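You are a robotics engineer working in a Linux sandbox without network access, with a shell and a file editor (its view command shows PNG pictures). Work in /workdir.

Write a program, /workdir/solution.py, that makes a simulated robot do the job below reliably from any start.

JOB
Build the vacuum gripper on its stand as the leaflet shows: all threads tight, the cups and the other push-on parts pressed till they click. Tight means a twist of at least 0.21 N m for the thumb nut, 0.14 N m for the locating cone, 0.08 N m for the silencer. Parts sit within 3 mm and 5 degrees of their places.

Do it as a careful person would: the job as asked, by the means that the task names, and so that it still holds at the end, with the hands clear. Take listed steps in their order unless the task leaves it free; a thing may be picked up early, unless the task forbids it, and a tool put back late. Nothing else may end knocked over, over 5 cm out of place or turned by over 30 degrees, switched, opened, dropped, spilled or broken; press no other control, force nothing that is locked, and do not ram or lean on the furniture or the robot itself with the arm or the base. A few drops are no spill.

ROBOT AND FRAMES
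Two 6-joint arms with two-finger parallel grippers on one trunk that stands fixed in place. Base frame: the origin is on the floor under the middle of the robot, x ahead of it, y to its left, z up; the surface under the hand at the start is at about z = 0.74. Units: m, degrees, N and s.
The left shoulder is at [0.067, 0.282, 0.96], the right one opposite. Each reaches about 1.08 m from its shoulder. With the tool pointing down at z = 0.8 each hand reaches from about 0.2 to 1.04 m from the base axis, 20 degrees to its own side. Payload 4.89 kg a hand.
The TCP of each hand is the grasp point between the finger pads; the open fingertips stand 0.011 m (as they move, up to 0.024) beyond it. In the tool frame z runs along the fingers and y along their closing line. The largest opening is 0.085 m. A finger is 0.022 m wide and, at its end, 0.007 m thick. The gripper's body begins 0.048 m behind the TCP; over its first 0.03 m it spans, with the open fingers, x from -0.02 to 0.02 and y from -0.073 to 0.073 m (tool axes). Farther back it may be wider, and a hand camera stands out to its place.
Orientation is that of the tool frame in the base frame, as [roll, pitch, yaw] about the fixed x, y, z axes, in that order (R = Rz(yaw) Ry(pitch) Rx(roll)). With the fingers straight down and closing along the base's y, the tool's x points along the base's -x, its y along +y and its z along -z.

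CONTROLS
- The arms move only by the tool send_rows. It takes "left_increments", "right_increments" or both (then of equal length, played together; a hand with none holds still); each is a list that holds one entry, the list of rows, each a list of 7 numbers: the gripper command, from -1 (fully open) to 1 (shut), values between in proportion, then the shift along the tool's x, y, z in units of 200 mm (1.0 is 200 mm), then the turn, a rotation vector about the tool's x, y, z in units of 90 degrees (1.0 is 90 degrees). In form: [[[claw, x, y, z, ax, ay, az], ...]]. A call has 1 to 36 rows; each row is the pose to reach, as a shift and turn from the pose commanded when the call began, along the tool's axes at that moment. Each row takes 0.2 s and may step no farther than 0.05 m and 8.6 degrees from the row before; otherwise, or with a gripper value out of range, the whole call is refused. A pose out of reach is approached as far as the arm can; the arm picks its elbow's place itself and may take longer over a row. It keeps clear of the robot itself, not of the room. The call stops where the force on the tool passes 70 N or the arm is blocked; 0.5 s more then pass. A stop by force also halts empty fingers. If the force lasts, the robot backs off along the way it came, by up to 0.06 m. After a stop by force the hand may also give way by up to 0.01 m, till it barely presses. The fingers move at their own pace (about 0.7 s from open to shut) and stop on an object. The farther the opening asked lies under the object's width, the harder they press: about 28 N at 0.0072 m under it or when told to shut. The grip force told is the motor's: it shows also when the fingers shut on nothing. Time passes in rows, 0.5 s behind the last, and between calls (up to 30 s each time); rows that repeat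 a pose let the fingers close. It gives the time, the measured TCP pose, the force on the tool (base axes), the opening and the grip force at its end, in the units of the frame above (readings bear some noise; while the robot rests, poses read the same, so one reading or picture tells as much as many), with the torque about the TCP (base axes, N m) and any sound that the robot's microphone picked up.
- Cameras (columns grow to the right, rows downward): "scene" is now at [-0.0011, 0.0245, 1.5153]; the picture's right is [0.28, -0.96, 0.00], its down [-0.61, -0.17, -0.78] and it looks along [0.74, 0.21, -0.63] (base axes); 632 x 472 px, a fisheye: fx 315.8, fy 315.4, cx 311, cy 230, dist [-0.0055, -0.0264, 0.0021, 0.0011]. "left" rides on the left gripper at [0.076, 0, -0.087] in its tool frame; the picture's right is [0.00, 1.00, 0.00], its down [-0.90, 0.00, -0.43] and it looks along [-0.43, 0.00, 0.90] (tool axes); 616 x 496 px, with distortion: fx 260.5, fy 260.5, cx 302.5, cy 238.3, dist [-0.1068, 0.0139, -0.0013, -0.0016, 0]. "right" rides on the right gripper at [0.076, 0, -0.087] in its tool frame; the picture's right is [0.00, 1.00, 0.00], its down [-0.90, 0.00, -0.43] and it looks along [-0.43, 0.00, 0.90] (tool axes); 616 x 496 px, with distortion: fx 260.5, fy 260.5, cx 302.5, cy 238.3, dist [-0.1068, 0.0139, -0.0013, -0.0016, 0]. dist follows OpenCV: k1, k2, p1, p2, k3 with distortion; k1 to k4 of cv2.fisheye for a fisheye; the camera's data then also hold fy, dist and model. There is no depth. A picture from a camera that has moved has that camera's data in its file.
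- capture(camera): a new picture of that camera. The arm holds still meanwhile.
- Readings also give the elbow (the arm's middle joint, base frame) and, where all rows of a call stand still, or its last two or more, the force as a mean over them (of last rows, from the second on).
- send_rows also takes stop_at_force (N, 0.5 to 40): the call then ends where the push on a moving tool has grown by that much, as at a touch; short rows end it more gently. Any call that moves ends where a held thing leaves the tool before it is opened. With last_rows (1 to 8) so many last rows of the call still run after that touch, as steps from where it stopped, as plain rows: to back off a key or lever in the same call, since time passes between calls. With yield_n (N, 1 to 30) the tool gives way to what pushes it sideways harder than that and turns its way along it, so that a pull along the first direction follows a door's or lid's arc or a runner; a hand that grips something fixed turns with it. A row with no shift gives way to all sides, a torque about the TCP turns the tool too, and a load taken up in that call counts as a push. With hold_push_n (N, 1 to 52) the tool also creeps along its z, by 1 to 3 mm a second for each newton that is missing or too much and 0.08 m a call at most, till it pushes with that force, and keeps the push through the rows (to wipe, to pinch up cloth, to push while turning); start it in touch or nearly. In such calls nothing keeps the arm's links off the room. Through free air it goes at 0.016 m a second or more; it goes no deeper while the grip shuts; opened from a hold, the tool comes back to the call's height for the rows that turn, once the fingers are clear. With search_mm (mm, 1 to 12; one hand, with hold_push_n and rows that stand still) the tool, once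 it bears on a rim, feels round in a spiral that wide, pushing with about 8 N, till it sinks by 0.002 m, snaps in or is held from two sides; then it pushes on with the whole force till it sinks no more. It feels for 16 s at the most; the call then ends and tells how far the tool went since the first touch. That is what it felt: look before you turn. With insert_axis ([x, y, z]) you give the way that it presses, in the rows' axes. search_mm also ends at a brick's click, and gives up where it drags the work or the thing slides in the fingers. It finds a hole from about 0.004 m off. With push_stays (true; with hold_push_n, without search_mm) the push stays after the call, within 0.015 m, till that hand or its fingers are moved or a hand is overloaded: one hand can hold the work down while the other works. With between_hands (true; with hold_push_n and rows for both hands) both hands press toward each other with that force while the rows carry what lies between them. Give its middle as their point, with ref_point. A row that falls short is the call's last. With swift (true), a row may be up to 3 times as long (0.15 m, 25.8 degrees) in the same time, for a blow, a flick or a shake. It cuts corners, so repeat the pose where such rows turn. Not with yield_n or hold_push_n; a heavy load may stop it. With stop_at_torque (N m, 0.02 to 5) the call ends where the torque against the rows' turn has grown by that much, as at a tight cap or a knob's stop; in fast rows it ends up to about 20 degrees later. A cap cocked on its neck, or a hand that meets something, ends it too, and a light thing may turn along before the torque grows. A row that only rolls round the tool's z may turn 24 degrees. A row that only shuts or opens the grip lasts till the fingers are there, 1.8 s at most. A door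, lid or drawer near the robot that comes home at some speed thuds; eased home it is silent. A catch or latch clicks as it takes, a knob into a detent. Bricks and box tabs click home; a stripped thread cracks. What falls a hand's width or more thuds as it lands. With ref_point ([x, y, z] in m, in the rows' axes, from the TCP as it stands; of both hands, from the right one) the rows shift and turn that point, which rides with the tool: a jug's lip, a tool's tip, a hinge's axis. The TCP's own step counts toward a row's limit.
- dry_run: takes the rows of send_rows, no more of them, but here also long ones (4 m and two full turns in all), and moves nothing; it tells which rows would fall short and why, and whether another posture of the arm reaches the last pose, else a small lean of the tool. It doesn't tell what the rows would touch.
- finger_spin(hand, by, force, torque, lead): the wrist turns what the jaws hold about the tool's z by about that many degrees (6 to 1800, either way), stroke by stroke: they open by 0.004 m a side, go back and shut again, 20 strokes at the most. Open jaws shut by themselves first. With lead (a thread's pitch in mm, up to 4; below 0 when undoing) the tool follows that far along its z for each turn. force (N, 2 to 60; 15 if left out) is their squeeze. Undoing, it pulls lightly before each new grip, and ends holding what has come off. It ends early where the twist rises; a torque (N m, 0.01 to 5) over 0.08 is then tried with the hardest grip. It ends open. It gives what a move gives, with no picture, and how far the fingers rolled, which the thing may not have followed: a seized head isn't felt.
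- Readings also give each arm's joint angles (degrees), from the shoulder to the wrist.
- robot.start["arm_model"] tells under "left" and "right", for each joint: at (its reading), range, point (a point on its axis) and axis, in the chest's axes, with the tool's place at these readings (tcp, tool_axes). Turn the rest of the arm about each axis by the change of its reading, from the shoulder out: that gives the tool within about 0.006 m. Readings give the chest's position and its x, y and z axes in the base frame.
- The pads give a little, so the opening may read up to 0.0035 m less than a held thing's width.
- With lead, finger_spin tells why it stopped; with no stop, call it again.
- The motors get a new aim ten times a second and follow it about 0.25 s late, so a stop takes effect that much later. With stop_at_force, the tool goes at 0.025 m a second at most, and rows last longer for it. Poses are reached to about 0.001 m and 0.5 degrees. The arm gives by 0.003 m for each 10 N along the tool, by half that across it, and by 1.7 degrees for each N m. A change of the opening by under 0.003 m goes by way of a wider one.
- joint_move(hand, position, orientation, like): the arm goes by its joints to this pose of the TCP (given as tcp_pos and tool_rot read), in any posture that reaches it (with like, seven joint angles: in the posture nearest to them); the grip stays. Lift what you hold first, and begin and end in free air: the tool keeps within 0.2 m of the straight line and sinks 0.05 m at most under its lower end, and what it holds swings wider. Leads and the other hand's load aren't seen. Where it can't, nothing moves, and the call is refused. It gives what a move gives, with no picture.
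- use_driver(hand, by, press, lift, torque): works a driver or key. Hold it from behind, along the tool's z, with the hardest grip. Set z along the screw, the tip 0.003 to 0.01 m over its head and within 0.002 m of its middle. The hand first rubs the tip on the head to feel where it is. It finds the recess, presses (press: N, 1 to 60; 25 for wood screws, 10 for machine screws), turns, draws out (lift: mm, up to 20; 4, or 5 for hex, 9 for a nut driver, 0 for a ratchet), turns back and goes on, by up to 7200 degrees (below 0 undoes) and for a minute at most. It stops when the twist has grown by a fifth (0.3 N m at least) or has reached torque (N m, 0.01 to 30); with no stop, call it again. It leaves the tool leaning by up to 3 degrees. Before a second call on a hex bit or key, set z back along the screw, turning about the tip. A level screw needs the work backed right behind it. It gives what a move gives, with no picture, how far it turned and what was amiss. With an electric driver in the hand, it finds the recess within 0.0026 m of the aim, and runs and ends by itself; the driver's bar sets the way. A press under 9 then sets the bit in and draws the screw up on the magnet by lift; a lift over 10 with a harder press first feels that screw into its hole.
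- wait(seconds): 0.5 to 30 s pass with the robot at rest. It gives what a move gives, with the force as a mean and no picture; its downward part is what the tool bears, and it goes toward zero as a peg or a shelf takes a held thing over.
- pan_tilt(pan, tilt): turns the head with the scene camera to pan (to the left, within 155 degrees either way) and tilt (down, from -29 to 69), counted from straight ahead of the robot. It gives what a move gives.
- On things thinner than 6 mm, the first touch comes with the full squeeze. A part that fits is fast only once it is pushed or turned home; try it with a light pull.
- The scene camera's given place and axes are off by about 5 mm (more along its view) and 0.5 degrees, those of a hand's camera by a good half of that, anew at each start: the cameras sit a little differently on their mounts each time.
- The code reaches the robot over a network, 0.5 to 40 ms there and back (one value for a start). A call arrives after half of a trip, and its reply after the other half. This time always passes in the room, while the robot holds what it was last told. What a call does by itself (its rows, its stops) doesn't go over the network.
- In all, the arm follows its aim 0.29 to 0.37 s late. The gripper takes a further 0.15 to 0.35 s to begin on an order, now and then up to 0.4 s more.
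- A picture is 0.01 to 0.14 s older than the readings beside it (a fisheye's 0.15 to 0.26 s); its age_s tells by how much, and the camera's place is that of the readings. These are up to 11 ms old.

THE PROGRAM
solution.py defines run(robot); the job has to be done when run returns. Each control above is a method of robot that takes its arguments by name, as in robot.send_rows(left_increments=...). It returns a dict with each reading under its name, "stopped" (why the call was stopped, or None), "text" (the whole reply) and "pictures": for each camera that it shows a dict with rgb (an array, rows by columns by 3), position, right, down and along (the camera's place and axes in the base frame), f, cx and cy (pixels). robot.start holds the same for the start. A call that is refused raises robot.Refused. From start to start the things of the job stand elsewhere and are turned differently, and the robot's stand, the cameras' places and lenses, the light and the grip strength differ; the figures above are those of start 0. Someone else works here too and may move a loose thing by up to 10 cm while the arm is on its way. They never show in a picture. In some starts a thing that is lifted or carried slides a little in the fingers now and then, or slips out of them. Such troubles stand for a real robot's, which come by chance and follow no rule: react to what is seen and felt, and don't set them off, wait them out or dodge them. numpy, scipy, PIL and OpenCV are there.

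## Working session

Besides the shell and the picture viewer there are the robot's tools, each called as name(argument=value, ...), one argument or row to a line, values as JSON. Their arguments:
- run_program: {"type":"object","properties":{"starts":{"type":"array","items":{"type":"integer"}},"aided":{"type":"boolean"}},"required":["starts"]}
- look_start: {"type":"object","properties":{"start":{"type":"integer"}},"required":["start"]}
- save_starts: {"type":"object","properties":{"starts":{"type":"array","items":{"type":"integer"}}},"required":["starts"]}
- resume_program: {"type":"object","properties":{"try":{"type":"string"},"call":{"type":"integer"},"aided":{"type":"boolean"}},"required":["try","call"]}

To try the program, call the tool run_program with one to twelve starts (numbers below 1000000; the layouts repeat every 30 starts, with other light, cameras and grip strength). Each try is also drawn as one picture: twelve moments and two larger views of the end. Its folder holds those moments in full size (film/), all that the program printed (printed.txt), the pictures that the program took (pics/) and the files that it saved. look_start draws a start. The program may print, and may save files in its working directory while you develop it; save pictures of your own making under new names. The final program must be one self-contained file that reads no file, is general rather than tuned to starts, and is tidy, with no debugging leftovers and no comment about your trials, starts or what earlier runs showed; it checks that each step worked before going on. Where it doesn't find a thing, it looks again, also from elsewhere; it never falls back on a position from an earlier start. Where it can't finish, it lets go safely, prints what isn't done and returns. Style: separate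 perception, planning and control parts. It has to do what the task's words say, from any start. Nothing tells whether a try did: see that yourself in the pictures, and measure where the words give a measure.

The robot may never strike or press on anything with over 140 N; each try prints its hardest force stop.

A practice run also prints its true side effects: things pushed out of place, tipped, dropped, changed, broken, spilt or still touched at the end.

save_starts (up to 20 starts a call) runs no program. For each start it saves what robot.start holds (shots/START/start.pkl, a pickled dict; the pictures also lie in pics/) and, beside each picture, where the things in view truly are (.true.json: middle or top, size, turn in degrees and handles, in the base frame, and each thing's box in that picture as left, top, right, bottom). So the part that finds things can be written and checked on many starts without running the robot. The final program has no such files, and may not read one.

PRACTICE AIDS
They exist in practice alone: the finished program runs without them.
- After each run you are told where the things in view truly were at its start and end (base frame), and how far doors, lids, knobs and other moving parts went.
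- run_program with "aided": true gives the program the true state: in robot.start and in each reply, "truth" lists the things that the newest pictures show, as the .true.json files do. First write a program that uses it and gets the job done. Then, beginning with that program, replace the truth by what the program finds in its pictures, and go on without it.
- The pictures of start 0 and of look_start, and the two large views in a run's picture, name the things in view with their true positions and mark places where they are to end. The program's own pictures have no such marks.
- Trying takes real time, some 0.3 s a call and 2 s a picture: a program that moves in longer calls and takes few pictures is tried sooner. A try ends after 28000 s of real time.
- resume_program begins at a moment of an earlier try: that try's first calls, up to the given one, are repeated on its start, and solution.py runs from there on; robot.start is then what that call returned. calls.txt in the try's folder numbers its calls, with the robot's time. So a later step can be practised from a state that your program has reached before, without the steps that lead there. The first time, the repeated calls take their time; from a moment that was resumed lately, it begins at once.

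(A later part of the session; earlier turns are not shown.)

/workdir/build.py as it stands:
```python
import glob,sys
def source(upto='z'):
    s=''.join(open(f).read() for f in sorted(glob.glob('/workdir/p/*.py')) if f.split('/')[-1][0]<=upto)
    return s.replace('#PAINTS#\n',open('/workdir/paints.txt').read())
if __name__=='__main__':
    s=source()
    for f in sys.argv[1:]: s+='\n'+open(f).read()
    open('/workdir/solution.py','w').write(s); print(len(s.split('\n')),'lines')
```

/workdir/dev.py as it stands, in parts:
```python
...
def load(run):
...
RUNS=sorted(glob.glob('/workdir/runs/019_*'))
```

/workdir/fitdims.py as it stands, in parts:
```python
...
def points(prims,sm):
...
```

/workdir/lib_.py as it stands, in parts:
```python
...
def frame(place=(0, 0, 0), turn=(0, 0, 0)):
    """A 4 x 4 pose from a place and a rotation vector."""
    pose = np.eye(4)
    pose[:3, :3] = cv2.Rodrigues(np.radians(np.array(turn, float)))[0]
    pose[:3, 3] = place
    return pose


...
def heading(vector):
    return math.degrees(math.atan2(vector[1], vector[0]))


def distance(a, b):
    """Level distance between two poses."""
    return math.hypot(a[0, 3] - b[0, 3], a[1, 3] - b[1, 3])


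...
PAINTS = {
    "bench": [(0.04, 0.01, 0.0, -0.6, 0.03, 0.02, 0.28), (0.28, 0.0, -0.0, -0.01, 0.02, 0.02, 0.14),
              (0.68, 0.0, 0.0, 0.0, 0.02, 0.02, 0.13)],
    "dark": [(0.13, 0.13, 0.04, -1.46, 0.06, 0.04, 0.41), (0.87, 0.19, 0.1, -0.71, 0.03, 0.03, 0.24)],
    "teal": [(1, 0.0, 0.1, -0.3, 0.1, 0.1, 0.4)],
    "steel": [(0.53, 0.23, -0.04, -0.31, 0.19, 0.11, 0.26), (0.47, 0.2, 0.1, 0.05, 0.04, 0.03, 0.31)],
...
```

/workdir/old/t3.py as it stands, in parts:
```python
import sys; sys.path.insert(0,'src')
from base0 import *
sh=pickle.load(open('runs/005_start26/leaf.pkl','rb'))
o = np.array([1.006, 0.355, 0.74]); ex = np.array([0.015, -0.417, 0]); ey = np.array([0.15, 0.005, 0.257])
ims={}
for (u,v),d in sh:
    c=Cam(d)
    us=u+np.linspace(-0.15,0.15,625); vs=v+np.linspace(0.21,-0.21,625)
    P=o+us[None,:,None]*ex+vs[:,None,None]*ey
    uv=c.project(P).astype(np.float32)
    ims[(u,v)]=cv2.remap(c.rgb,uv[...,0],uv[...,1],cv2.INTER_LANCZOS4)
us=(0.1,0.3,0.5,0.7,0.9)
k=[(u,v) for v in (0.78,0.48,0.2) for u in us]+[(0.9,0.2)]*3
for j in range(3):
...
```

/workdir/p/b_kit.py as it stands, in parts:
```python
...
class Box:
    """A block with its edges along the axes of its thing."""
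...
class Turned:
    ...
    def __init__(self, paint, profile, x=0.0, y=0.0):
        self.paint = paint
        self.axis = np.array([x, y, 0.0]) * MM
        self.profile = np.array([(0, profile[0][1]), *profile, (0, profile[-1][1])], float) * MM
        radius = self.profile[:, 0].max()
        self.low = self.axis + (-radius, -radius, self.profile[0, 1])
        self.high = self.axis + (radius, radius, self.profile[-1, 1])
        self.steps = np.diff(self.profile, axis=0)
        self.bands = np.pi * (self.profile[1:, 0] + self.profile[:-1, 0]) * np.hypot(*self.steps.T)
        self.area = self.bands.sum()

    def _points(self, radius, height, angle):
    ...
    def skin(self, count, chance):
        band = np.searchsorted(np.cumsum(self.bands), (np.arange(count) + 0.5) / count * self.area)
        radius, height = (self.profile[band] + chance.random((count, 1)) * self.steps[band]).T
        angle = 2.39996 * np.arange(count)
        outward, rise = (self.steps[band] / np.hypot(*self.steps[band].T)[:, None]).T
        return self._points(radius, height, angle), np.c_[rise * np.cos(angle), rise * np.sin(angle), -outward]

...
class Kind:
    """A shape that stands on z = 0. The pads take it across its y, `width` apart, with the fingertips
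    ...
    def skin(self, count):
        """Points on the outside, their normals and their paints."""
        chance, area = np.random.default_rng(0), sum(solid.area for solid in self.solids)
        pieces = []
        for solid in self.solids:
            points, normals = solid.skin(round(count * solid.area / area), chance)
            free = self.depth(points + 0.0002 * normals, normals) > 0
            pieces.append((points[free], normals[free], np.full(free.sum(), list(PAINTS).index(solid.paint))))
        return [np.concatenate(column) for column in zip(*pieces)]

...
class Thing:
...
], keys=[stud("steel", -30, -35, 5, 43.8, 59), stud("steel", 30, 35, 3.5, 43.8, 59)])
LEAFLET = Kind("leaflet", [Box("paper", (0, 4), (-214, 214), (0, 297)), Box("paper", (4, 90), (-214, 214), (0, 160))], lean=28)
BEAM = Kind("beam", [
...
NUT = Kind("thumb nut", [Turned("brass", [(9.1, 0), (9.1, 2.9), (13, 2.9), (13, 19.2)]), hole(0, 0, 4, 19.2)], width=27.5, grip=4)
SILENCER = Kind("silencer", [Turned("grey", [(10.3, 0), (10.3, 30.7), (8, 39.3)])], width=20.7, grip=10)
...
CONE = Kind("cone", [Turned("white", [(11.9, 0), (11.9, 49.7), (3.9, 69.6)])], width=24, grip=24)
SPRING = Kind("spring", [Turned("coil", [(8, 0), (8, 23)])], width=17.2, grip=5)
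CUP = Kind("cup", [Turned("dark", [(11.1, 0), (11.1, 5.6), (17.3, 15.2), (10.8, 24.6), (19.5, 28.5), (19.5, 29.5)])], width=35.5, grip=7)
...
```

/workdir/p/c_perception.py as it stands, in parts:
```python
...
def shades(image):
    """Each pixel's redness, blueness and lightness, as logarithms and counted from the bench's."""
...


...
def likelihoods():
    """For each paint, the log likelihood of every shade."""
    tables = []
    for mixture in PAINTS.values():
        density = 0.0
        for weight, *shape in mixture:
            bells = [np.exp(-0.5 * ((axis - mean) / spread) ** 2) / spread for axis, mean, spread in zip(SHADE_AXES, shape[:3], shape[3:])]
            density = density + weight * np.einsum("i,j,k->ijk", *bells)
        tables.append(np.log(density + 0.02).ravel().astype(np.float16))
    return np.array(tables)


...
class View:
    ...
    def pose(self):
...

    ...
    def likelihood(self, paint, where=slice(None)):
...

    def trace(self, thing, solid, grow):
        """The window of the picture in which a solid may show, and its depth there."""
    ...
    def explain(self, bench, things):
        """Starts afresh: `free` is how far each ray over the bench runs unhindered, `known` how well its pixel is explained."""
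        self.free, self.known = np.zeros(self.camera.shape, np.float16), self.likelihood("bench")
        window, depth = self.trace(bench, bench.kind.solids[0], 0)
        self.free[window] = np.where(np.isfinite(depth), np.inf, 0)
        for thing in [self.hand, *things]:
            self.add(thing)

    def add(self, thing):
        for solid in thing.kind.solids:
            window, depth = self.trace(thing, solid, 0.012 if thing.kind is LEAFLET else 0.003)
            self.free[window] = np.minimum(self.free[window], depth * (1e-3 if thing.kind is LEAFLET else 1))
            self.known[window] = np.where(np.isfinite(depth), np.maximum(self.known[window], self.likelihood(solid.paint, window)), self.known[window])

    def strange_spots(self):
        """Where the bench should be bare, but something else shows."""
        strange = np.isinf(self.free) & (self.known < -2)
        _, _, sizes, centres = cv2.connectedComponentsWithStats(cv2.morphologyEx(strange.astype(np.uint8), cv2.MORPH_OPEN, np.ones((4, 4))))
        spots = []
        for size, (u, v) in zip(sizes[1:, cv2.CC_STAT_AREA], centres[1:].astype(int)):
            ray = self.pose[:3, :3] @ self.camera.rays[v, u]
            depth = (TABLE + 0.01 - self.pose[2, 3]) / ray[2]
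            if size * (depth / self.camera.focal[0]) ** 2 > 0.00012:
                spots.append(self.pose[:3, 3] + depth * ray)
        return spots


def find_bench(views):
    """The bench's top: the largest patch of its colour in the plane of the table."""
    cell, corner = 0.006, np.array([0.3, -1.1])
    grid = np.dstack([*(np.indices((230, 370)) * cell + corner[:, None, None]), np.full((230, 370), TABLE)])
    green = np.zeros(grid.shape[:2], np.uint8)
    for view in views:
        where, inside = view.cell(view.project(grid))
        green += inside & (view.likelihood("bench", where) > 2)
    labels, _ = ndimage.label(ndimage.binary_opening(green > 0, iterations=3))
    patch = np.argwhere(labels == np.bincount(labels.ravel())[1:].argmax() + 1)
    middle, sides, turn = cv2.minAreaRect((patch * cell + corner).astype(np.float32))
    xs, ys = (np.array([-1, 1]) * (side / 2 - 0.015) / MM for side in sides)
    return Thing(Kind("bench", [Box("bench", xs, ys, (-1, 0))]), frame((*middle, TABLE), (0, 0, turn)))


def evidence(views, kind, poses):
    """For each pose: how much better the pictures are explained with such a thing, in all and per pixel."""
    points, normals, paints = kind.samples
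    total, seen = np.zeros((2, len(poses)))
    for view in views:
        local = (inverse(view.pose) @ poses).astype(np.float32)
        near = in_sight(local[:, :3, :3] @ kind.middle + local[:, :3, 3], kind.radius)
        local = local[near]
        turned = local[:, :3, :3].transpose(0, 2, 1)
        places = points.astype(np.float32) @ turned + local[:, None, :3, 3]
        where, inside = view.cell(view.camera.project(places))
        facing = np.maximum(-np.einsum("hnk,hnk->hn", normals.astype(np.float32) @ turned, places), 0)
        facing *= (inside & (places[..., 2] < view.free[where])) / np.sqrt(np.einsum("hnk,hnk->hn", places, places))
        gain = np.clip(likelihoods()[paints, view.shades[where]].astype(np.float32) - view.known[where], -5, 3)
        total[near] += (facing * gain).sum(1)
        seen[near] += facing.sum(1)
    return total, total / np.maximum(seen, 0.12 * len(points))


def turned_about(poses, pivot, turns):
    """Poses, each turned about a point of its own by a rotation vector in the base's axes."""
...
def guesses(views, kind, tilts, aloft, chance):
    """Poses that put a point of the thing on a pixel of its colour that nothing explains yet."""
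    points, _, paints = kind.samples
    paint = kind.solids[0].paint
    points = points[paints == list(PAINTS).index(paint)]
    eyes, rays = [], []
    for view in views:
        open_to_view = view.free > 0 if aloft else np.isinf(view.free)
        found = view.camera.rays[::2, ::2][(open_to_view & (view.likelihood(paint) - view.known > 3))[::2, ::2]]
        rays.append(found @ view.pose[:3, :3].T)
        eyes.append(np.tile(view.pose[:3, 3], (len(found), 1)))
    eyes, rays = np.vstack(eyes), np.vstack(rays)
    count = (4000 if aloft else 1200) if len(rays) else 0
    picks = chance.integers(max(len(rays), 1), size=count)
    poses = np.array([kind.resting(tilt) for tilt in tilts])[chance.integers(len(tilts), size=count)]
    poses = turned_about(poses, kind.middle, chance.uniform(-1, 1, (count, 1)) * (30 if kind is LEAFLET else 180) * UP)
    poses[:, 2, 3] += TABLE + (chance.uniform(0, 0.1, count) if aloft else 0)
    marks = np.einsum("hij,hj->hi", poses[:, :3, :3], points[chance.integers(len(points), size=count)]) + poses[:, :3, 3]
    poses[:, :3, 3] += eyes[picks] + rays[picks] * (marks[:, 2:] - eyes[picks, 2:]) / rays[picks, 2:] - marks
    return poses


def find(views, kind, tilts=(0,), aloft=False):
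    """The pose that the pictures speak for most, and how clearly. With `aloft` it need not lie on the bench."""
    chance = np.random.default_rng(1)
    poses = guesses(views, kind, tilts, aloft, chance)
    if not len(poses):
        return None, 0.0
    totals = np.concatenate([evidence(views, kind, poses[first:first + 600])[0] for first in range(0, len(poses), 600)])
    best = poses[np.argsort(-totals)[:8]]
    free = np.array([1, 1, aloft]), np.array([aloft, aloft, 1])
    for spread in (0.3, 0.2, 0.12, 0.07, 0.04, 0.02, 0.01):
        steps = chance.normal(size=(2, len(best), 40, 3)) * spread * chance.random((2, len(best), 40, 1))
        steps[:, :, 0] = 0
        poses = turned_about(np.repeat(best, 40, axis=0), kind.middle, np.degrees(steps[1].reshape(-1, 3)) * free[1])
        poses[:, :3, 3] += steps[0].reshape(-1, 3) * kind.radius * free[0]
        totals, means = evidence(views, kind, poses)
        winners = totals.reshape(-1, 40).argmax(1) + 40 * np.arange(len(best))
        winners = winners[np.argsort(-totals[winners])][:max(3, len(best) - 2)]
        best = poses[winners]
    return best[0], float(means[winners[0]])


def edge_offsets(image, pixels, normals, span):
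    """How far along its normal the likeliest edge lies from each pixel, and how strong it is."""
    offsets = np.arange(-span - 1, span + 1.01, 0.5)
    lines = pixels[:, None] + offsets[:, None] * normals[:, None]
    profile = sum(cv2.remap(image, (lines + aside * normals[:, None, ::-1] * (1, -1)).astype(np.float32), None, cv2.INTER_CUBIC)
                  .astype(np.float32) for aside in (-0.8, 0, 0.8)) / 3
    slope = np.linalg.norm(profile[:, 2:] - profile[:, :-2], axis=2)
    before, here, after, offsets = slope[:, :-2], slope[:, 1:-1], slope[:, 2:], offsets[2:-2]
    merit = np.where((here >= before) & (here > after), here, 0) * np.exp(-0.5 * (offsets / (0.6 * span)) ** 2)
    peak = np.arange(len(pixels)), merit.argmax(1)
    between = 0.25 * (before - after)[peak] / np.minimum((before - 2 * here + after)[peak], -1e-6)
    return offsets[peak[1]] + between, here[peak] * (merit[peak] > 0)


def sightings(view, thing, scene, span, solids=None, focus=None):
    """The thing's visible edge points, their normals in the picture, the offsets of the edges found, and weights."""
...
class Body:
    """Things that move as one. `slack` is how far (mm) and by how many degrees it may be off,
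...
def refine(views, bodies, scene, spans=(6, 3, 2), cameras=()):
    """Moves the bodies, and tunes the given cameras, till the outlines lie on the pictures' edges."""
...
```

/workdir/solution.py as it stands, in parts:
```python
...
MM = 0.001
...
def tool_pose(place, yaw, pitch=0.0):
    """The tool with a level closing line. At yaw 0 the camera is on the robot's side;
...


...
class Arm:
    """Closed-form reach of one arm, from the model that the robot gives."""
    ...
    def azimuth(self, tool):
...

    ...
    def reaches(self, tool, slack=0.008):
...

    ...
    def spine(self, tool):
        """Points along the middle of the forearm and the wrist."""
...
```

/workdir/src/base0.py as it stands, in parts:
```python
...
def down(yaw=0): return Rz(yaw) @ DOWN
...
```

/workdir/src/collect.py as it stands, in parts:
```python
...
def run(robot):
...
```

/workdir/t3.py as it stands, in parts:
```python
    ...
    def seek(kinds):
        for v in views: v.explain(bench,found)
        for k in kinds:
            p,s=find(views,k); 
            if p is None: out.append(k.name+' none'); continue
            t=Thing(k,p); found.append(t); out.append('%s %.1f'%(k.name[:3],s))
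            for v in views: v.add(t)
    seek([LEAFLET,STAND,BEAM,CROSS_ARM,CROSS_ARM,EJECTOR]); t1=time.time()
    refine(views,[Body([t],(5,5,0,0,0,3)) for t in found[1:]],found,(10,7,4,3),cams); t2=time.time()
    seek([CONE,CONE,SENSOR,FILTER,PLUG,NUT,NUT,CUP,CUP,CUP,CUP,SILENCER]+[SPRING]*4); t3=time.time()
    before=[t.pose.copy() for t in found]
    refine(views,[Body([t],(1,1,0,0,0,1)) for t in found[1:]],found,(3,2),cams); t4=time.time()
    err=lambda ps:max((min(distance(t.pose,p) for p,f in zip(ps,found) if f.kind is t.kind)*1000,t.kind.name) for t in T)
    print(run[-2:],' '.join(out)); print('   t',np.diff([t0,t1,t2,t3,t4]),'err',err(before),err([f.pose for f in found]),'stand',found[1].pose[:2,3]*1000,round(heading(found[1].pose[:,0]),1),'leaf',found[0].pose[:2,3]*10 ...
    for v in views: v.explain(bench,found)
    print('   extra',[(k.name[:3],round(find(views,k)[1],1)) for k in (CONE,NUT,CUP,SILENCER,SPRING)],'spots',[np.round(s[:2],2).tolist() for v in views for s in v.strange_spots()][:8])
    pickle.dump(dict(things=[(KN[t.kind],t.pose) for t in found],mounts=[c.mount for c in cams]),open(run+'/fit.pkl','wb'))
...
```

View /workdir/v/a.png

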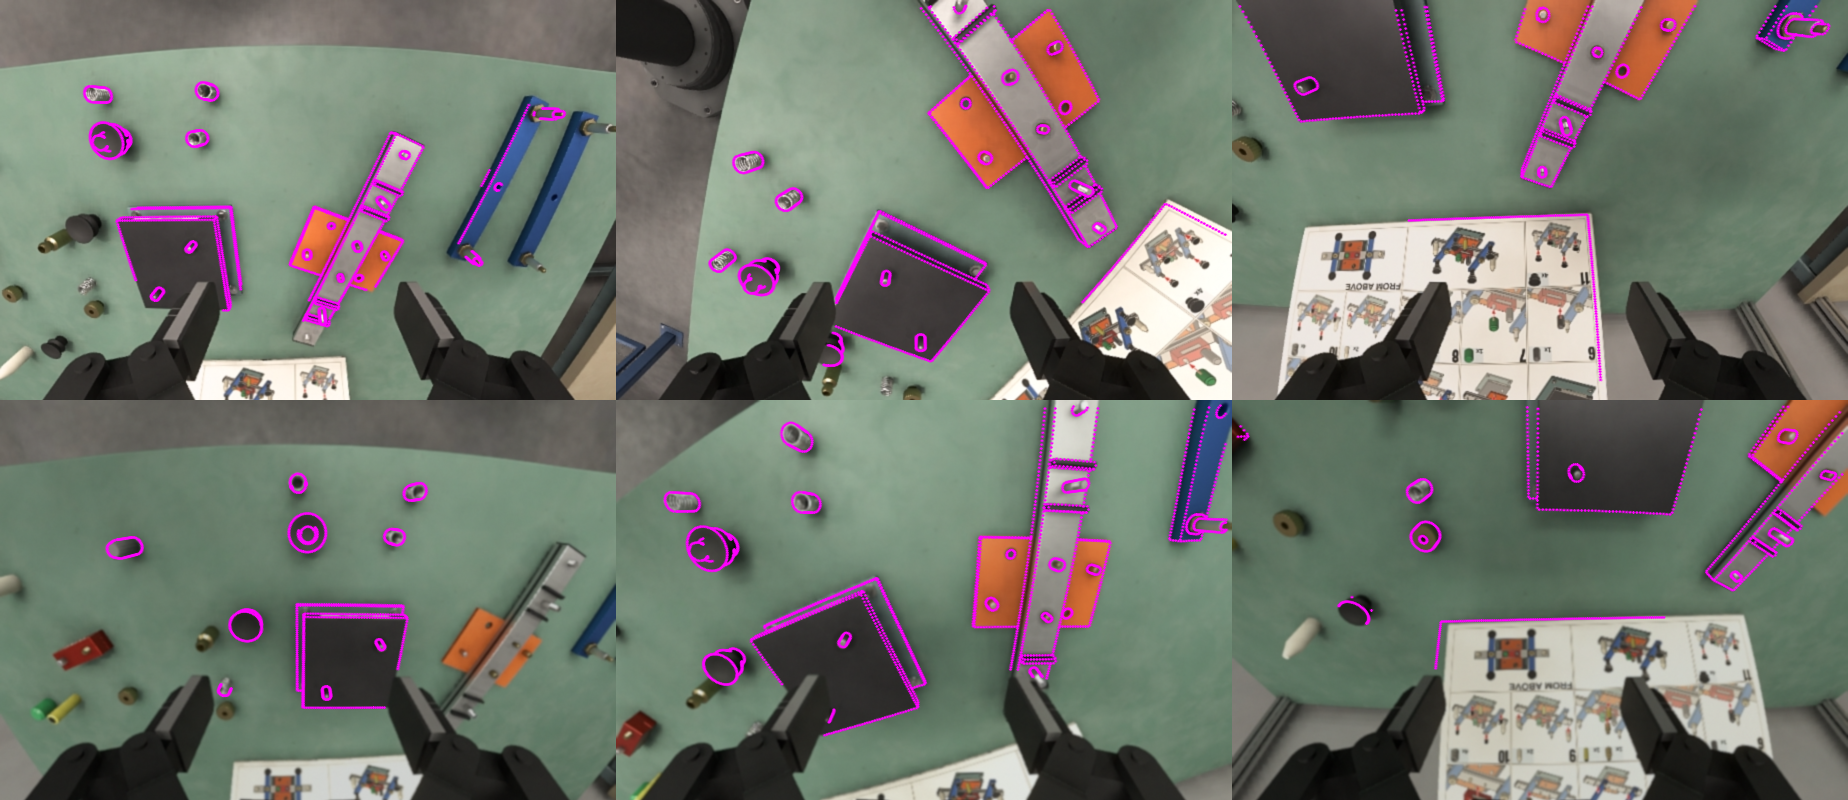

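```bash
cd /workdir && python - <<'E'
s=open('p/c_perception.py').read()
s=s.replace('''    """For each paint, the log likelihood of every shade."""''','''    """For each paint and shade, how much less likely that paint is than the likeliest, as a logarithm."""''')
s=s.replace("""        tables.append(np.log(density + 0.02).ravel().astype(np.float16))
    return np.array(tables)""","""        tables.append(np.log(density + 0.5).ravel().astype(np.float32))
    return np.maximum(tables - np.max(tables, axis=0), -6).astype(np.float16)""")
s=s.replace("""np.float16), self.likelihood("bench")""","""np.float16), np.maximum(self.likelihood("bench"), -4)""")
s=s.replace("""        gain = np.clip(likelihoods()[paints, view.shades[where]].astype(np.float32) - view.known[where], -5, 3)
""","""        gain = likelihoods()[paints, view.shades[where]].astype(np.float32) - view.known[where]
""")
s=s.replace("    return total, total / np.maximum(seen, 0.12 * len(points))","    return total / (seen + 0.1 * len(points)) / 4")
s=s.replace('''how much better the pictures are explained with such a thing, in all and per pixel."""''','''how much better the pictures are explained with such a thing, from 1 (wholly) down."""''')
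s=s.replace('view.likelihood(paint) - view.known > 3','view.likelihood(paint) - view.known > 2')
s=s.replace('(view.likelihood("bench", where) > 2)','(view.likelihood("bench", where) > view.likelihood("grey", where) + 4)')
a=s.index("    totals = np.concatenate([evidence"); b=s.index("def edge_offsets")
s=s[:a]+'''    merits = np.concatenate([evidence(views, kind, poses[first:first + 500]) for first in range(0, len(poses), 500)])
    return climb(views, kind, poses[np.argsort(-merits)[:10]], aloft)


def climb(views, kind, best, aloft=False):
    """Improves the poses by ever smaller random steps, and gives the best with its evidence."""
    chance = np.random.default_rng(2)
    for spread in (0.3, 0.2, 0.15, 0.1, 0.06, 0.04, 0.02, 0.01):
        shifts, turns = chance.normal(size=(2, len(best) * 40, 3)) * spread * chance.random((2, len(best) * 40, 1))
        shifts[::40] = turns[::40] = 0
        poses = turned_about(np.repeat(best, 40, axis=0), kind.middle, np.degrees(turns) * (aloft, aloft, 1))
        poses[:, :3, 3] += shifts * kind.radius * (1, 1, aloft)
        merits = evidence(views, kind, poses)
        winners = merits.reshape(-1, 40).argmax(1) + 40 * np.arange(len(best))
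        winners = winners[np.argsort(-merits[winners])][:max(2, len(best) - 3)]
        best = poses[winners]
    return best[0], float(merits[winners[0]])


'''+s[b:]
s+='''

def key_marks(views, thing, scene):
    """How well the pins, studs and holes that tell a thing's ends apart match the pictures."""
    fitting = count = 0
    for view in filter(view_showing(thing), views):
        _, _, offsets, weights = sightings(view, thing, scene, 3, thing.kind.keys)
        fitting, count = fitting + (weights * np.exp(-(offsets / 0.8) ** 2)).sum(), count + len(weights)
    return fitting / (count + 10)
'''.replace("filter(view_showing(thing), views)","views")
open('p/c_perception.py','w').write(s)
s=open('t3.py').read()
s=s.replace("%.1f'%(k.name[:3],s)","%.2f'%(k.name[:3],s)").replace("round(find(views,k)[1],1)","round(find(views,k)[1],2)")
s=s.replace("t1=time.time()\n","""t1=time.time()
    st_=found[1]; a=heading(st_.pose[:,0]); st_.pose=st_.pose@frame(turn=(0,0,round((-90-a)/90)*90))
""")
s=s.replace("    err=lambda","""    for t in found:
        if t.kind.keys:
            tr=[x for x in T if x.kind is t.kind]
            if tr and tr[0].pose[:,0]@t.pose[:,0]<0: t.pose=t.pose@frame(turn=(0,0,180))
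            o=Thing(t.kind,t.pose@frame(turn=(0,0,180))); out.append('[%.2f/%.2f]'%(key_marks(views,t,found),key_marks(views,o,[x for x in found if x is not t]+[o])))
    err=lambda""")
s=s.replace("'err',err(before),err([f.pose for f in found])","'err %.1f %s'%err(before),'%.1f %s'%err([f.pose for f in found])")
open('t3.py','w').write(s)
E
(python t3.py 0,1,2,3,4 > o1.txt &  python t3.py 5,6,7,8,9 > o2.txt; wait); cat o1.txt o2.txt | cut -c1-260
```

```text
32 lea 0.64 sta 0.57 bea 0.71 cro 0.80 cro 0.76 eje 0.80 con 0.84 con 0.76 sen 0.67 fil 0.86 plu 0.80 thu 0.73 thu 0.72 cup 0.89 cup 0.89 cup 0.84 cup 0.82 sil 0.64 spr 0.89 spr 0.84 spr 0.84 spr 0.82 [0.31/0.19] [0.73/0.17] [0.45/0.23]
   t [11.32  2.52  8.94  2.4 ] err 3.7 thumb nut 1.4 silencer stand [854.92 -49.9 ] -89.9 leaf [1181.71 -103.11] 6.9 bench [ 0.97 -0.05] [0.64 0.35]
   extra [('con', 0.57), ('thu', 0.17), ('cup', 0.16), ('sil', 0.28), ('spr', 0.54)] spots [[1.1, -0.05], [1.07, 0.18], [1.07, 0.08], [1.08, -0.09], [0.65, 0.04], [1.12, 0.13], [1.11, -0.18], [1.07, 0.08]]
33 lea 0.66 sta 0.56 bea 0.70 cro 0.74 cro 0.70 eje 0.78 con 0.77 con 0.76 sen 0.58 fil 0.90 plu 0.81 thu 0.73 thu 0.72 cup 0.90 cup 0.88 cup 0.88 cup 0.87 sil 0.79 spr 0.83 spr 0.84 spr 0.81 spr 0.83 [0.27/0.18] [0.70/0.19] [0.43/0.19]
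   t [9.42 3.21 9.28 3.19] err 4.5 thumb nut 1.8 thumb nut stand [854.88 -50.02] -89.9 leaf [1124.37  -42.31] -8.6 bench [ 0.97 -0.05] [0.34 0.64]
   extra [('con', 0.61), ('thu', 0.04), ('cup', 0.0), ('sil', 0.52), ('spr', 0.55)] spots [[0.68, 0.07], [0.65, 0.04], [1.11, 0.13], [1.11, 0.12], [1.11, 0.12], [1.11, 0.13], [1.11, 0.11], [0.69, 0.06]]
35 lea 0.62 sta 0.59 bea 0.64 cro 0.73 cro 0.70 eje 0.79 con 0.92 con 0.91 sen 0.70 fil 0.93 plu 0.79 thu 0.77 thu 0.72 cup 0.95 cup 0.92 cup 0.89 cup 0.84 sil 0.71 spr 0.89 spr 0.81 spr 0.81 spr 0.78 [0.21/0.16] [0.75/0.17] [0.50/0.16]
   t [9.79 2.43 8.42 2.21] err 5.3 thumb nut 2.2 thumb nut stand [854.9  100.04] -90.0 leaf [1109.11   42.87] -33.4 bench [0.97 0.1 ] [0.34 0.64]
   extra [('con', 0.75), ('thu', 0.09), ('cup', 0.13), ('sil', 0.38), ('spr', 0.56)] spots [[1.06, 0.06], [1.1, 0.16], [1.06, 0.07], [1.09, 0.13], [1.11, 0.16], [1.1, 0.16], [1.1, 0.17], [1.09, 0.08]]
37 lea 0.64 sta 0.62 bea 0.65 cro 0.76 cro 0.75 eje 0.78 con 0.92 con 0.89 sen 0.69 fil 0.86 plu 0.81 thu 0.71 thu 0.71 cup 0.93 cup 0.91 cup 0.91 cup 0.89 sil 0.73 spr 0.84 spr 0.80 spr 0.79 spr 0.77 [0.22/0.12] [0.63/0.19] [0.50/0.20]
   t [ 9.    2.45 10.11  2.81] err 4.4 thumb nut 1.1 filter stand [854.91 150.04] -90.0 leaf [1139.19  -53.63] 10.1 bench [0.97 0.16] [0.65 0.35]
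   extra [('con', 0.74), ('thu', 0.23), ('cup', 0.54), ('sil', 0.44), ('spr', 0.53)] spots [[0.75, 0.8], [1.06, 0.0], [0.64, 0.24], [0.82, 0.79], [0.95, 0.79], [1.06, 0.21], [1.06, 0.11], [1.07, -0.08]]
40 lea 0.65 sta 0.54 bea 0.71 cro 0.72 cro 0.65 eje 0.77 con 0.94 con 0.72 sen 0.64 fil 0.81 plu 0.81 thu 0.74 thu 0.73 cup 0.89 cup 0.88 cup 0.88 cup 0.87 sil 0.69 spr 0.84 spr 0.80 spr 0.80 spr 0.72 [0.30/0.18] [0.75/0.19] [0.52/0.20]
   t [10.34  3.06  8.6   2.48] err 566.2 cone 566.2 cone stand [854.98 -49.85] -89.9 leaf [1107.06 -217.51] 9.1 bench [ 0.97 -0.05] [0.35 0.64]
   extra [('con', 0.73), ('thu', 0.2), ('cup', 0.05), ('sil', 0.27), ('spr', 0.49)] spots [[1.06, -0.25], [1.07, 0.04], [1.06, -0.13], [1.07, 0.04], [1.19, 0.07], [1.06, -0.19], [1.09, 0.03], [1.07, -0.25]]
43 lea 0.63 sta 0.57 bea 0.63 cro 0.73 cro 0.73 eje 0.82 con 0.92 con 0.92 sen 0.69 fil 0.91 plu 0.86 thu 0.80 thu 0.78 cup 0.93 cup 0.90 cup 0.88 cup 0.88 sil 0.75 spr 0.83 spr 0.81 spr 0.82 spr 0.81 [0.26/0.19] [0.67/0.20] [0.53/0.17]
   t [9.94 2.39 9.74 2.25] err 4.7 thumb nut 0.8 spring stand [854.96 100.15] -90.0 leaf [1179.62  -26.43] 17.0 bench [0.98 0.11] [0.36 0.66]
   extra [('con', 0.63), ('thu', 0.39), ('cup', 0.6), ('sil', 0.54), ('spr', 0.67)] spots [[0.73, 0.75], [1.1, -0.06], [0.77, 0.74], [0.95, 0.75], [1.09, 0.23], [1.1, 0.04], [1.1, 0.21], [1.09, -0.1]]
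46 lea 0.63 sta 0.50 bea 0.64 cro 0.73 cro 0.61 eje 0.77 con 0.91 con 0.83 sen 0.73 fil 0.72 plu 0.76 thu 0.80 thu 0.75 cup 0.92 cup 0.92 cup 0.91 cup 0.88 sil 0.75 spr 0.84 spr 0.83 spr 0.82 spr 0.82 [0.30/0.18] [0.79/0.21] [0.63/0.18]
   t [9.26 2.68 9.9  3.35] err 313.0 cone 313.2 cone stand [854.83  50.05] -90.0 leaf [1144.26  -40.14] 3.0 bench [0.98 0.05] [0.66 0.36]
   extra [('con', 0.82), ('thu', 0.19), ('cup', 0.55), ('sil', 0.58), ('spr', 0.58)] spots [[0.73, 0.7], [1.05, 0.7], [1.09, -0.05], [0.72, 0.69], [0.94, 0.69], [1.08, -0.27], [1.09, -0.01], [1.07, -0.12]]
49 lea 0.65 sta 0.54 bea 0.65 cro 0.69 cro 0.70 eje 0.77 con 0.90 con 0.85 sen 0.66 fil 0.93 plu 0.81 thu 0.78 thu 0.76 cup 0.92 cup 0.91 cup 0.90 cup 0.87 sil 0.80 spr 0.87 spr 0.79 spr 0.80 spr 0.75 [0.21/0.17] [0.65/0.21] [0.44/0.15]
   t [ 8.5   2.1  10.71  1.98] err 6.1 thumb nut 4.2 thumb nut stand [854.9   49.93] -89.9 leaf [1113.02  103.75] 3.6 bench [0.97 0.05] [0.64 0.35]
   extra [('con', 0.7), ('thu', 0.14), ('cup', 0.08), ('sil', 0.47), ('spr', 0.51)] spots [[0.63, 0.12], [0.65, 0.12], [0.64, 0.1], [1.11, 0.38], [1.17, 0.41], [1.17, 0.36], [1.11, 0.37], [1.12, 0.38]]
52 lea 0.66 sta 0.60 bea 0.64 cro 0.66 cro 0.65 eje 0.66 con 0.88 con 0.85 sen 0.67 fil 0.92 plu 0.73 thu 0.78 thu 0.78 cup 0.89 cup 0.87 cup 0.86 cup 0.83 sil 0.79 spr 0.86 spr 0.85 spr 0.85 spr 0.83 [0.28/0.18] [0.71/0.17] [0.42/0.31]
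   t [9.54 3.04 9.76 2.56] err 4.7 thumb nut 2.0 thumb nut stand [854.97 -50.03] -89.9 leaf [1119.38  -78.48] -10.2 bench [ 0.97 -0.05] [0.35 0.64]
   extra [('con', 0.65), ('thu', 0.04), ('cup', 0.01), ('sil', 0.56), ('spr', 0.47)] spots [[0.65, 0.04], [0.64, 0.09], [1.1, 0.09], [0.74, 0.03], [0.67, 0.04], [0.66, 0.0], [0.64, 0.09], [0.66, 0.05]]
57 lea 0.63 sta 0.57 bea 0.64 cro 0.73 cro 0.71 eje 0.74 con 0.83 con 0.75 sen 0.49 fil 0.92 plu 0.82 thu 0.70 thu 0.69 cup 0.94 cup 0.92 cup 0.88 cup 0.88 sil 0.84 spr 0.87 spr 0.86 spr 0.81 spr 0.75 [0.33/0.12] [0.76/0.24] [0.55/0.20]
   t [ 8.59  2.46 11.43  2.49] err 4.7 thumb nut 1.0 thumb nut stand [854.91 150.12] -89.9 leaf [1109.34  279.83] -10.6 bench [0.97 0.15] [0.35 0.64]
   extra [('con', 0.56), ('thu', 0.0), ('cup', 0.0), ('sil', 0.24), ('spr', 0.47)] spots [[0.99, 0.43], [1.0, 0.41], [1.0, 0.38], [1.1, 0.05], [1.11, 0.04], [1.12, 0.04], [1.3, 0.76], [1.3, 0.77]]
```

```bash
cd /workdir && cat > t4.py <<'E'
from dev import *
COL=dict(bench=(0,90,0),dark=(0,0,0),teal=(0,160,160),steel=(255,0,255),bar=(160,0,160),coil=(130,130,255),grey=(130,130,130),white=(255,255,200),paper=(255,255,255),brass=(170,130,0),yellow=(255,255,0),green=(0,255,0),red=(255,0,0),blue=(0,0,255),orange=(255,130,0))
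pal=np.array([COL[p] for p in PAINTS],np.uint8); L=likelihoods(); cl=L.argmax(0); none=L.min(0)>-1
ims=[]
for r,i in ((7,12),(7,18),(9,18)):
    views,cams,T,st=load(RUNS[r]); v=views[i]; c=pal[cl[v.shades]]; c[none[v.shades]]=(255,150,150)
    ims.append(np.vstack([v.image[:380],c[:380]]))
cv2.imwrite('v/a.png',np.hstack(ims)[...,::-1])
E
python t4.py
```

```text
(no output)
```

View /workdir/v/a.png

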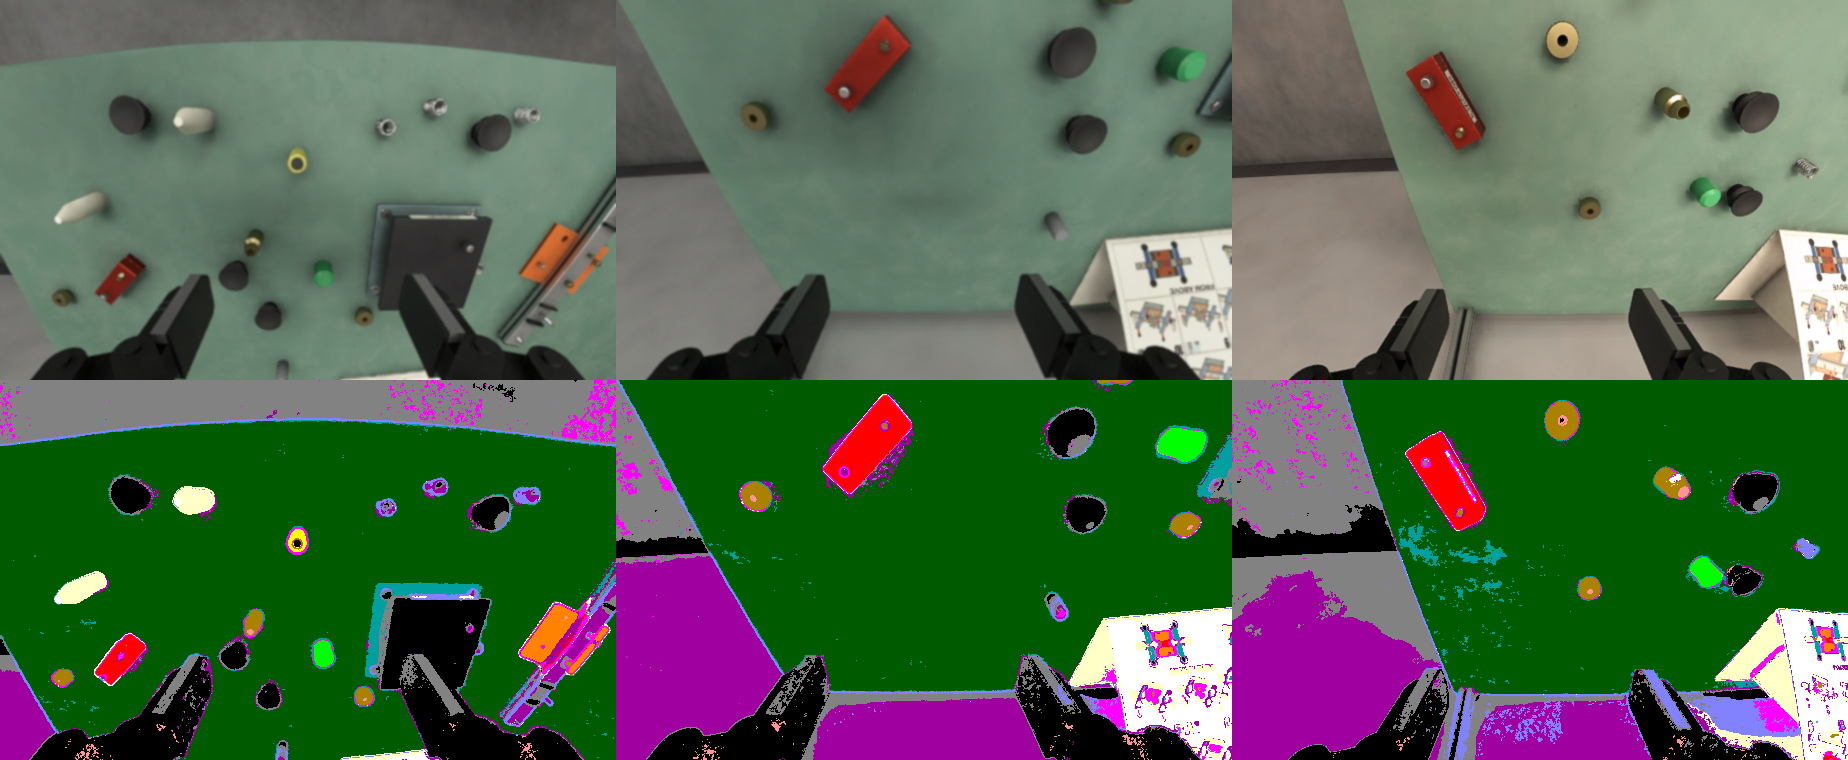

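```bash
cd /workdir && python - <<'E'
s=open('p/c_perception.py').read()
s=s.replace("    return total / (seen + 0.1 * len(points)) / 4","    return total / (seen + (3 if kind is LEAFLET else 0.1) * len(points)) / 4")
s=s.replace("""        places = points.astype(np.float32) @ turned""","""        places = (points + MM * normals).astype(np.float32) @ turned""")
s=s.replace("""            window, depth = self.trace(thing, solid, 0.012 if thing.kind is LEAFLET else 0.003)
            self.free[window] = np.minimum(self.free[window], depth * (1e-3 if thing.kind is LEAFLET else 1))""","""            window, depth = self.trace(thing, solid, 0.012 if solid.paint == "paper" else 0.003)
            self.free[window] = np.minimum(self.free[window], depth * (1e-3 if solid.paint == "paper" else 1))""")
s=s.replace("(side / 2 - 0.015)","(side / 2 - 0.018)")
s=s.replace("(self.known < -2)","(self.known < -3.5)")
open('p/c_perception.py','w').write(s)
s=open('p/b_kit.py').read()
s=s.replace("""[Box("paper", (0, 4), (-214, 214), (0, 297)), Box("paper", (4, 90), (-214, 214), (0, 160))], lean=28)""","""[Box("paper", (0, 2), (-216, 216), (0, 303))], lean=28)
PROP = Kind("leaflet's prop", [Box("paper", (2, 170), (-216, 216), (0, 200))])""")
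open('p/b_kit.py','w').write(s)
s=open('t3.py').read()
s=s.replace("for v in views: v.explain(bench,found)","for v in views: v.explain(bench,found+[Thing(PROP,f.pose) for f in found[:1]])")
s=s.replace("    refine(views,[Body([t],(5,5","    l0=found[0].pose.copy(); refine(views,[Body(found[:1],(30,30,0,0,0,5))],found,(16,10,6,3)); out.append('dl%.0f'%(1000*distance(l0,found[0].pose)))\n    refine(views,[Body([t],(5,5")
s=s.replace("(3,2),cams","(4,3,2),cams")
s=s.replace("print(run[-2:],' '.join(out)); print('   t',np.diff([t0,t1,t2,t3,t4]),","print(run[-2:],*([' '.join(out)] if len(sys.argv)>2 else [o for o in out if o[0] in '[d']),")
s=s.replace(",'bench',bench.pose[:2,3],bench.kind.high[:2]","").replace("(k.name[:3],round(find(views,k)[1],2))","round(find(views,k)[1],2)").replace("][:8]","][:5]")
open('t3.py','w').write(s)
E
(python t3.py 0,1,2,3,4 > o1.txt &  python t3.py 5,6,7,8,9 > o2.txt; wait); python learn.py > /dev/null; (python t3.py 0,1,2,3,4 > o1.txt &  python t3.py 5,6,7,8,9 v > o2.txt; wait); cat o1.txt o2.txt | cut -c1-330
```

```text
32 dl4 [0.31/0.19] [0.73/0.17] [0.45/0.23] err 4.2 thumb nut 1.4 thumb nut stand [854.92 -49.9 ] -89.9 leaf [1077.17  -16.81] 2.1
   extra [0.0, 0.05, 0.0, 0.38, 0.34] spots []
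33 dl7 [0.28/0.18] [0.70/0.19] [0.43/0.19] err 4.4 thumb nut 1.2 spring stand [854.88 -50.03] -89.9 leaf [1123.65  -78.56] 0.8
   extra [0.0, 0.04, 0.0, 0.47, 0.44] spots []
35 dl5 [0.21/0.16] [0.75/0.17] [0.50/0.16] err 5.1 thumb nut 1.4 spring stand [854.9  100.04] -90.0 leaf [1065.87   30.2 ] -6.3
   extra [0.0, 0.0, 0.0, 0.0, 0.29] spots []
37 dl3 [0.22/0.12] [0.63/0.19] [0.50/0.20] err 4.6 thumb nut 1.2 filter stand [854.9  150.04] -90.0 leaf [1045.26   20.55] 4.8
   extra [0.08, 0.18, 0.39, 0.38, 0.45] spots [[0.73, 0.8], [0.92, 0.8], [1.3, 0.77], [0.88, 0.8], [1.03, 0.8]]
40 dl6 [0.30/0.18] [0.75/0.19] [0.53/0.20] err 4.7 thumb nut 1.0 thumb nut stand [854.99 -49.85] -89.9 leaf [1063.44 -142.5 ] -1.8
   extra [0.0, 0.0, 0.0, 0.38, 0.43] spots [[1.3, 0.56]]
43 lea 0.18 sta 0.49 bea 0.63 cro 0.68 cro 0.71 eje 0.78 dl1 con 0.80 con 0.78 sen 0.60 fil 0.85 plu 0.77 thu 0.76 thu 0.75 cup 0.87 cup 0.88 cup 0.85 cup 0.83 sil 0.62 spr 0.74 spr 0.73 spr 0.70 spr 0.72 [0.26/0.19] [0.67/0.21] [0.53/0.17] err 5.0 thumb nut 0.8 spring stand [854.95 100.15] -90.0 leaf [1102.69   31.95] -0.7
   extra [0.0, 0.08, 0.49, 0.42, 0.54] spots [[0.73, 0.75], [0.74, 0.74], [1.3, 0.72], [1.3, -0.51], [1.03, 0.74]]
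46 lea 0.18 sta 0.46 bea 0.62 cro 0.69 cro 0.59 eje 0.74 dl8 con 0.78 con 0.69 sen 0.62 fil 0.63 plu 0.66 thu 0.77 thu 0.70 cup 0.89 cup 0.87 cup 0.87 cup 0.86 sil 0.63 spr 0.76 spr 0.75 spr 0.72 spr 0.72 [0.30/0.18] [0.79/0.21] [0.63/0.18] err 5.0 thumb nut 1.0 spring stand [854.83  50.05] -90.0 leaf [1090.58  -50.91] -8.7
   extra [0.04, 0.05, 0.44, 0.45, 0.43] spots [[0.73, 0.7], [1.05, 0.7], [0.68, 0.69], [1.31, 0.66], [1.3, 0.68]]
49 lea 0.16 sta 0.44 bea 0.62 cro 0.66 cro 0.65 eje 0.76 dl9 con 0.76 con 0.76 sen 0.55 fil 0.86 plu 0.70 thu 0.74 thu 0.73 cup 0.89 cup 0.85 cup 0.85 cup 0.84 sil 0.66 spr 0.78 spr 0.70 spr 0.69 spr 0.68 [0.21/0.17] [0.65/0.20] [0.43/0.15] err 5.1 thumb nut 1.4 silencer stand [854.91  49.93] -89.9 leaf [1102.72  159.94] 5.0
   extra [0.0, 0.02, 0.0, 0.36, 0.19] spots []
52 lea 0.16 sta 0.49 bea 0.63 cro 0.61 cro 0.60 eje 0.64 dl11 con 0.82 con 0.74 sen 0.59 fil 0.86 plu 0.63 thu 0.73 thu 0.73 cup 0.84 cup 0.82 cup 0.82 cup 0.79 sil 0.68 spr 0.75 spr 0.75 spr 0.73 spr 0.71 [0.28/0.18] [0.71/0.18] [0.41/0.31] err 4.3 thumb nut 1.4 cup stand [854.97 -50.03] -89.9 leaf [1120.59 -118.39] 0.2
   extra [-0.64, 0.02, 0.0, 0.46, 0.28] spots []
57 lea 0.14 sta 0.53 bea 0.63 cro 0.70 cro 0.67 eje 0.72 dl4 con 0.70 con 0.61 sen 0.41 fil 0.87 plu 0.70 thu 0.70 thu 0.67 cup 0.89 cup 0.87 cup 0.86 cup 0.84 sil 0.73 spr 0.73 spr 0.70 spr 0.70 spr 0.65 [0.33/0.12] [0.75/0.24] [0.55/0.19] err 5.3 thumb nut 1.1 spring stand [854.91 150.13] -89.9 leaf [1111.66  255.22] -2.6
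   extra [0.0, 0.0, 0.0, 0.33, 0.32] spots [[1.3, 0.76]]
```

```bash
cd /workdir && python - <<'E'
s=open('p/b_kit.py').read()
a=s.index("        band = np.searchsorted"); b=s.index("        angle = 2.39996")
s=s[:a]+'''        share = np.linspace(0, 1, 40, endpoint=False)[:, None, None]
        line = (self.profile[:-1] + share * self.steps).transpose(1, 0, 2).reshape(-1, 2)
        swept = np.cumsum(line[:, 0] * np.repeat(np.hypot(*self.steps.T), 40))
        picks = np.searchsorted(swept, (np.arange(count) + chance.random()) / max(count, 1) * swept[-1])
        (radius, height), band = line[picks].T, picks // 40
'''+s[b:]
s=s.replace("""        self.bands = np.pi * (self.profile[1:, 0] + self.profile[:-1, 0]) * np.hypot(*self.steps.T)
        self.area = self.bands.sum()
""","""        self.area = np.pi * (self.profile[1:, 0] + self.profile[:-1, 0]) @ np.hypot(*self.steps.T)
""")
s=s.replace("points + 0.0002 * normals","points + 0.00002 * normals")
open('p/b_kit.py','w').write(s)
s=open('t3.py').read()
s=s.replace("[round(find(views,k)[1],2) for k in (CONE,NUT,CUP,SILENCER,SPRING)]","[(lambda r:(round(r[1],2),r[0][:2,3].round(2).tolist()) if r[1]>.3 else 0)(find(views,k)) for k in (CUP,SILENCER,SPRING)]").replace("][:5]","][:0]")
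open('t3.py','w').write(s)
E
(python t3.py 0,1,3 > o1.txt &  python t3.py 5,6,9 v > o2.txt; wait); cat o1.txt o2.txt | cut -c1-330
```

```text
32 dl4 [0.31/0.19] [0.73/0.17] [0.44/0.23] err 1.7 thumb nut 1.3 cone stand [854.92 -49.9 ] -89.9 leaf [1077.17  -16.81] 2.1
   extra [0, (0.33, [0.91, -0.0]), (0.31, [0.91, 0.0])] spots []
33 dl7 [0.27/0.18] [0.69/0.19] [0.43/0.20] err 1.6 spring 0.8 ejector stand [854.88 -50.03] -89.9 leaf [1123.65  -78.56] 0.8
   extra [0, (0.36, [0.91, -0.0]), (0.36, [0.91, 0.0])] spots []
37 dl3 [0.22/0.12] [0.63/0.19] [0.50/0.20] err 2.1 filter 1.3 filter stand [854.9  150.04] -90.0 leaf [1045.26   20.55] 4.8
   extra [(0.36, [0.85, 0.81]), (0.34, [0.83, 0.81]), (0.39, [0.63, 0.81])] spots []
43 lea 0.18 sta 0.49 bea 0.62 cro 0.65 cro 0.65 eje 0.79 dl1 con 0.76 con 0.74 sen 0.63 fil 0.78 plu 0.75 thu 0.71 thu 0.70 cup 0.80 cup 0.77 cup 0.77 cup 0.73 sil 0.60 spr 0.72 spr 0.71 spr 0.70 spr 0.66 [0.26/0.19] [0.68/0.21] [0.53/0.17] err 2.3 plug 1.5 spring stand [854.95 100.14] -90.0 leaf [1102.69   31.95] -0.7
   extra [(0.41, [0.86, 0.76]), (0.39, [1.16, 0.76]), (0.48, [1.14, 0.75])] spots []
46 lea 0.18 sta 0.46 bea 0.62 cro 0.67 cro 0.55 eje 0.74 dl8 con 0.76 con 0.65 sen 0.67 fil 0.56 plu 0.64 thu 0.72 thu 0.69 cup 0.81 cup 0.79 cup 0.78 cup 0.76 sil 0.61 spr 0.68 spr 0.68 spr 0.70 spr 0.69 [0.30/0.18] [0.79/0.21] [0.64/0.18] err 2.2 thumb nut 0.8 silencer stand [854.82  50.05] -90.0 leaf [1090.58  -50.91] -8.7
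   extra [(0.43, [0.85, 0.71]), (0.38, [0.86, -0.61]), (0.41, [1.02, -0.61])] spots []
57 lea 0.14 sta 0.53 bea 0.62 cro 0.64 cro 0.64 eje 0.73 dl4 con 0.67 con 0.61 sen 0.50 fil 0.82 plu 0.68 thu 0.71 thu 0.68 cup 0.79 cup 0.78 cup 0.76 cup 0.74 sil 0.71 spr 0.64 spr 0.66 spr 0.63 spr 0.62 [0.33/0.12] [0.75/0.24] [0.55/0.19] err 1.4 thumb nut 0.8 spring stand [854.91 150.13] -89.9 leaf [1111.66  255.22] -2.6
   extra [0, 0, 0] spots []
```

```bash
cd /workdir
python - <<'E'
from dev import *
D=pickle.load(open(RUNS[0]+'/survey.pkl','rb')); st=D['start']; a=Arm(st,'right'); print(vars(a)); print(st['arm_model']['right']['range'], st.keys())
for x in (1.0,1.05,1.09,1.12):
    for y in (-.35,-.1):
        for p in range(0,70,5):
            az=a.azimuth(tool_pose([x,y,.77],0)); t=tool_pose([x,y,.77],az,p)
            if a.reaches(t,.012): print(x,y,p,'lowest spine',(a.spine(t)[:,2].min()-.74).round(3)); break
E
```

```text
{'base': array([ 0.06, -0.42,  0.96]), 'offset': 0.13404865, 'upper': 0.4250285940423471, 'fore': 0.3920600961205114, 'wrist': 0.10005499823795357, 'hand': 0.24198190999999977}
[[-170.0, 170.0], [-95.0, 112.0], [0.0, 0.0], [2.0, 164.0], [-66.0, 273.0], [-170.0, 170.0], [-175.0, 175.0]] dict_keys(['stopped', 'text', 'time_s', 'left_tcp_pos', 'left_tool_rot', 'left_ft_force', 'left_moment', 'left_finger_gap', 'left_gripper_force', 'left_joint angles', 'left_elbow', 'right_tcp_pos', 'right_tool_rot', 'right_ft_force', 'right_moment', 'right_finger_gap', 'right_gripper_force', 'right_joint angles', 'right_elbow', 'chest position', 'chest axes', 'head pan, tilt', 'truth', 'arm_model'])
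1.0 -0.35 10 lowest spine 0.19
1.0 -0.1 25 lowest spine 0.177
1.05 -0.35 25 lowest spine 0.177
1.05 -0.1 40 lowest spine 0.132
1.09 -0.35 35 lowest spine 0.154
```

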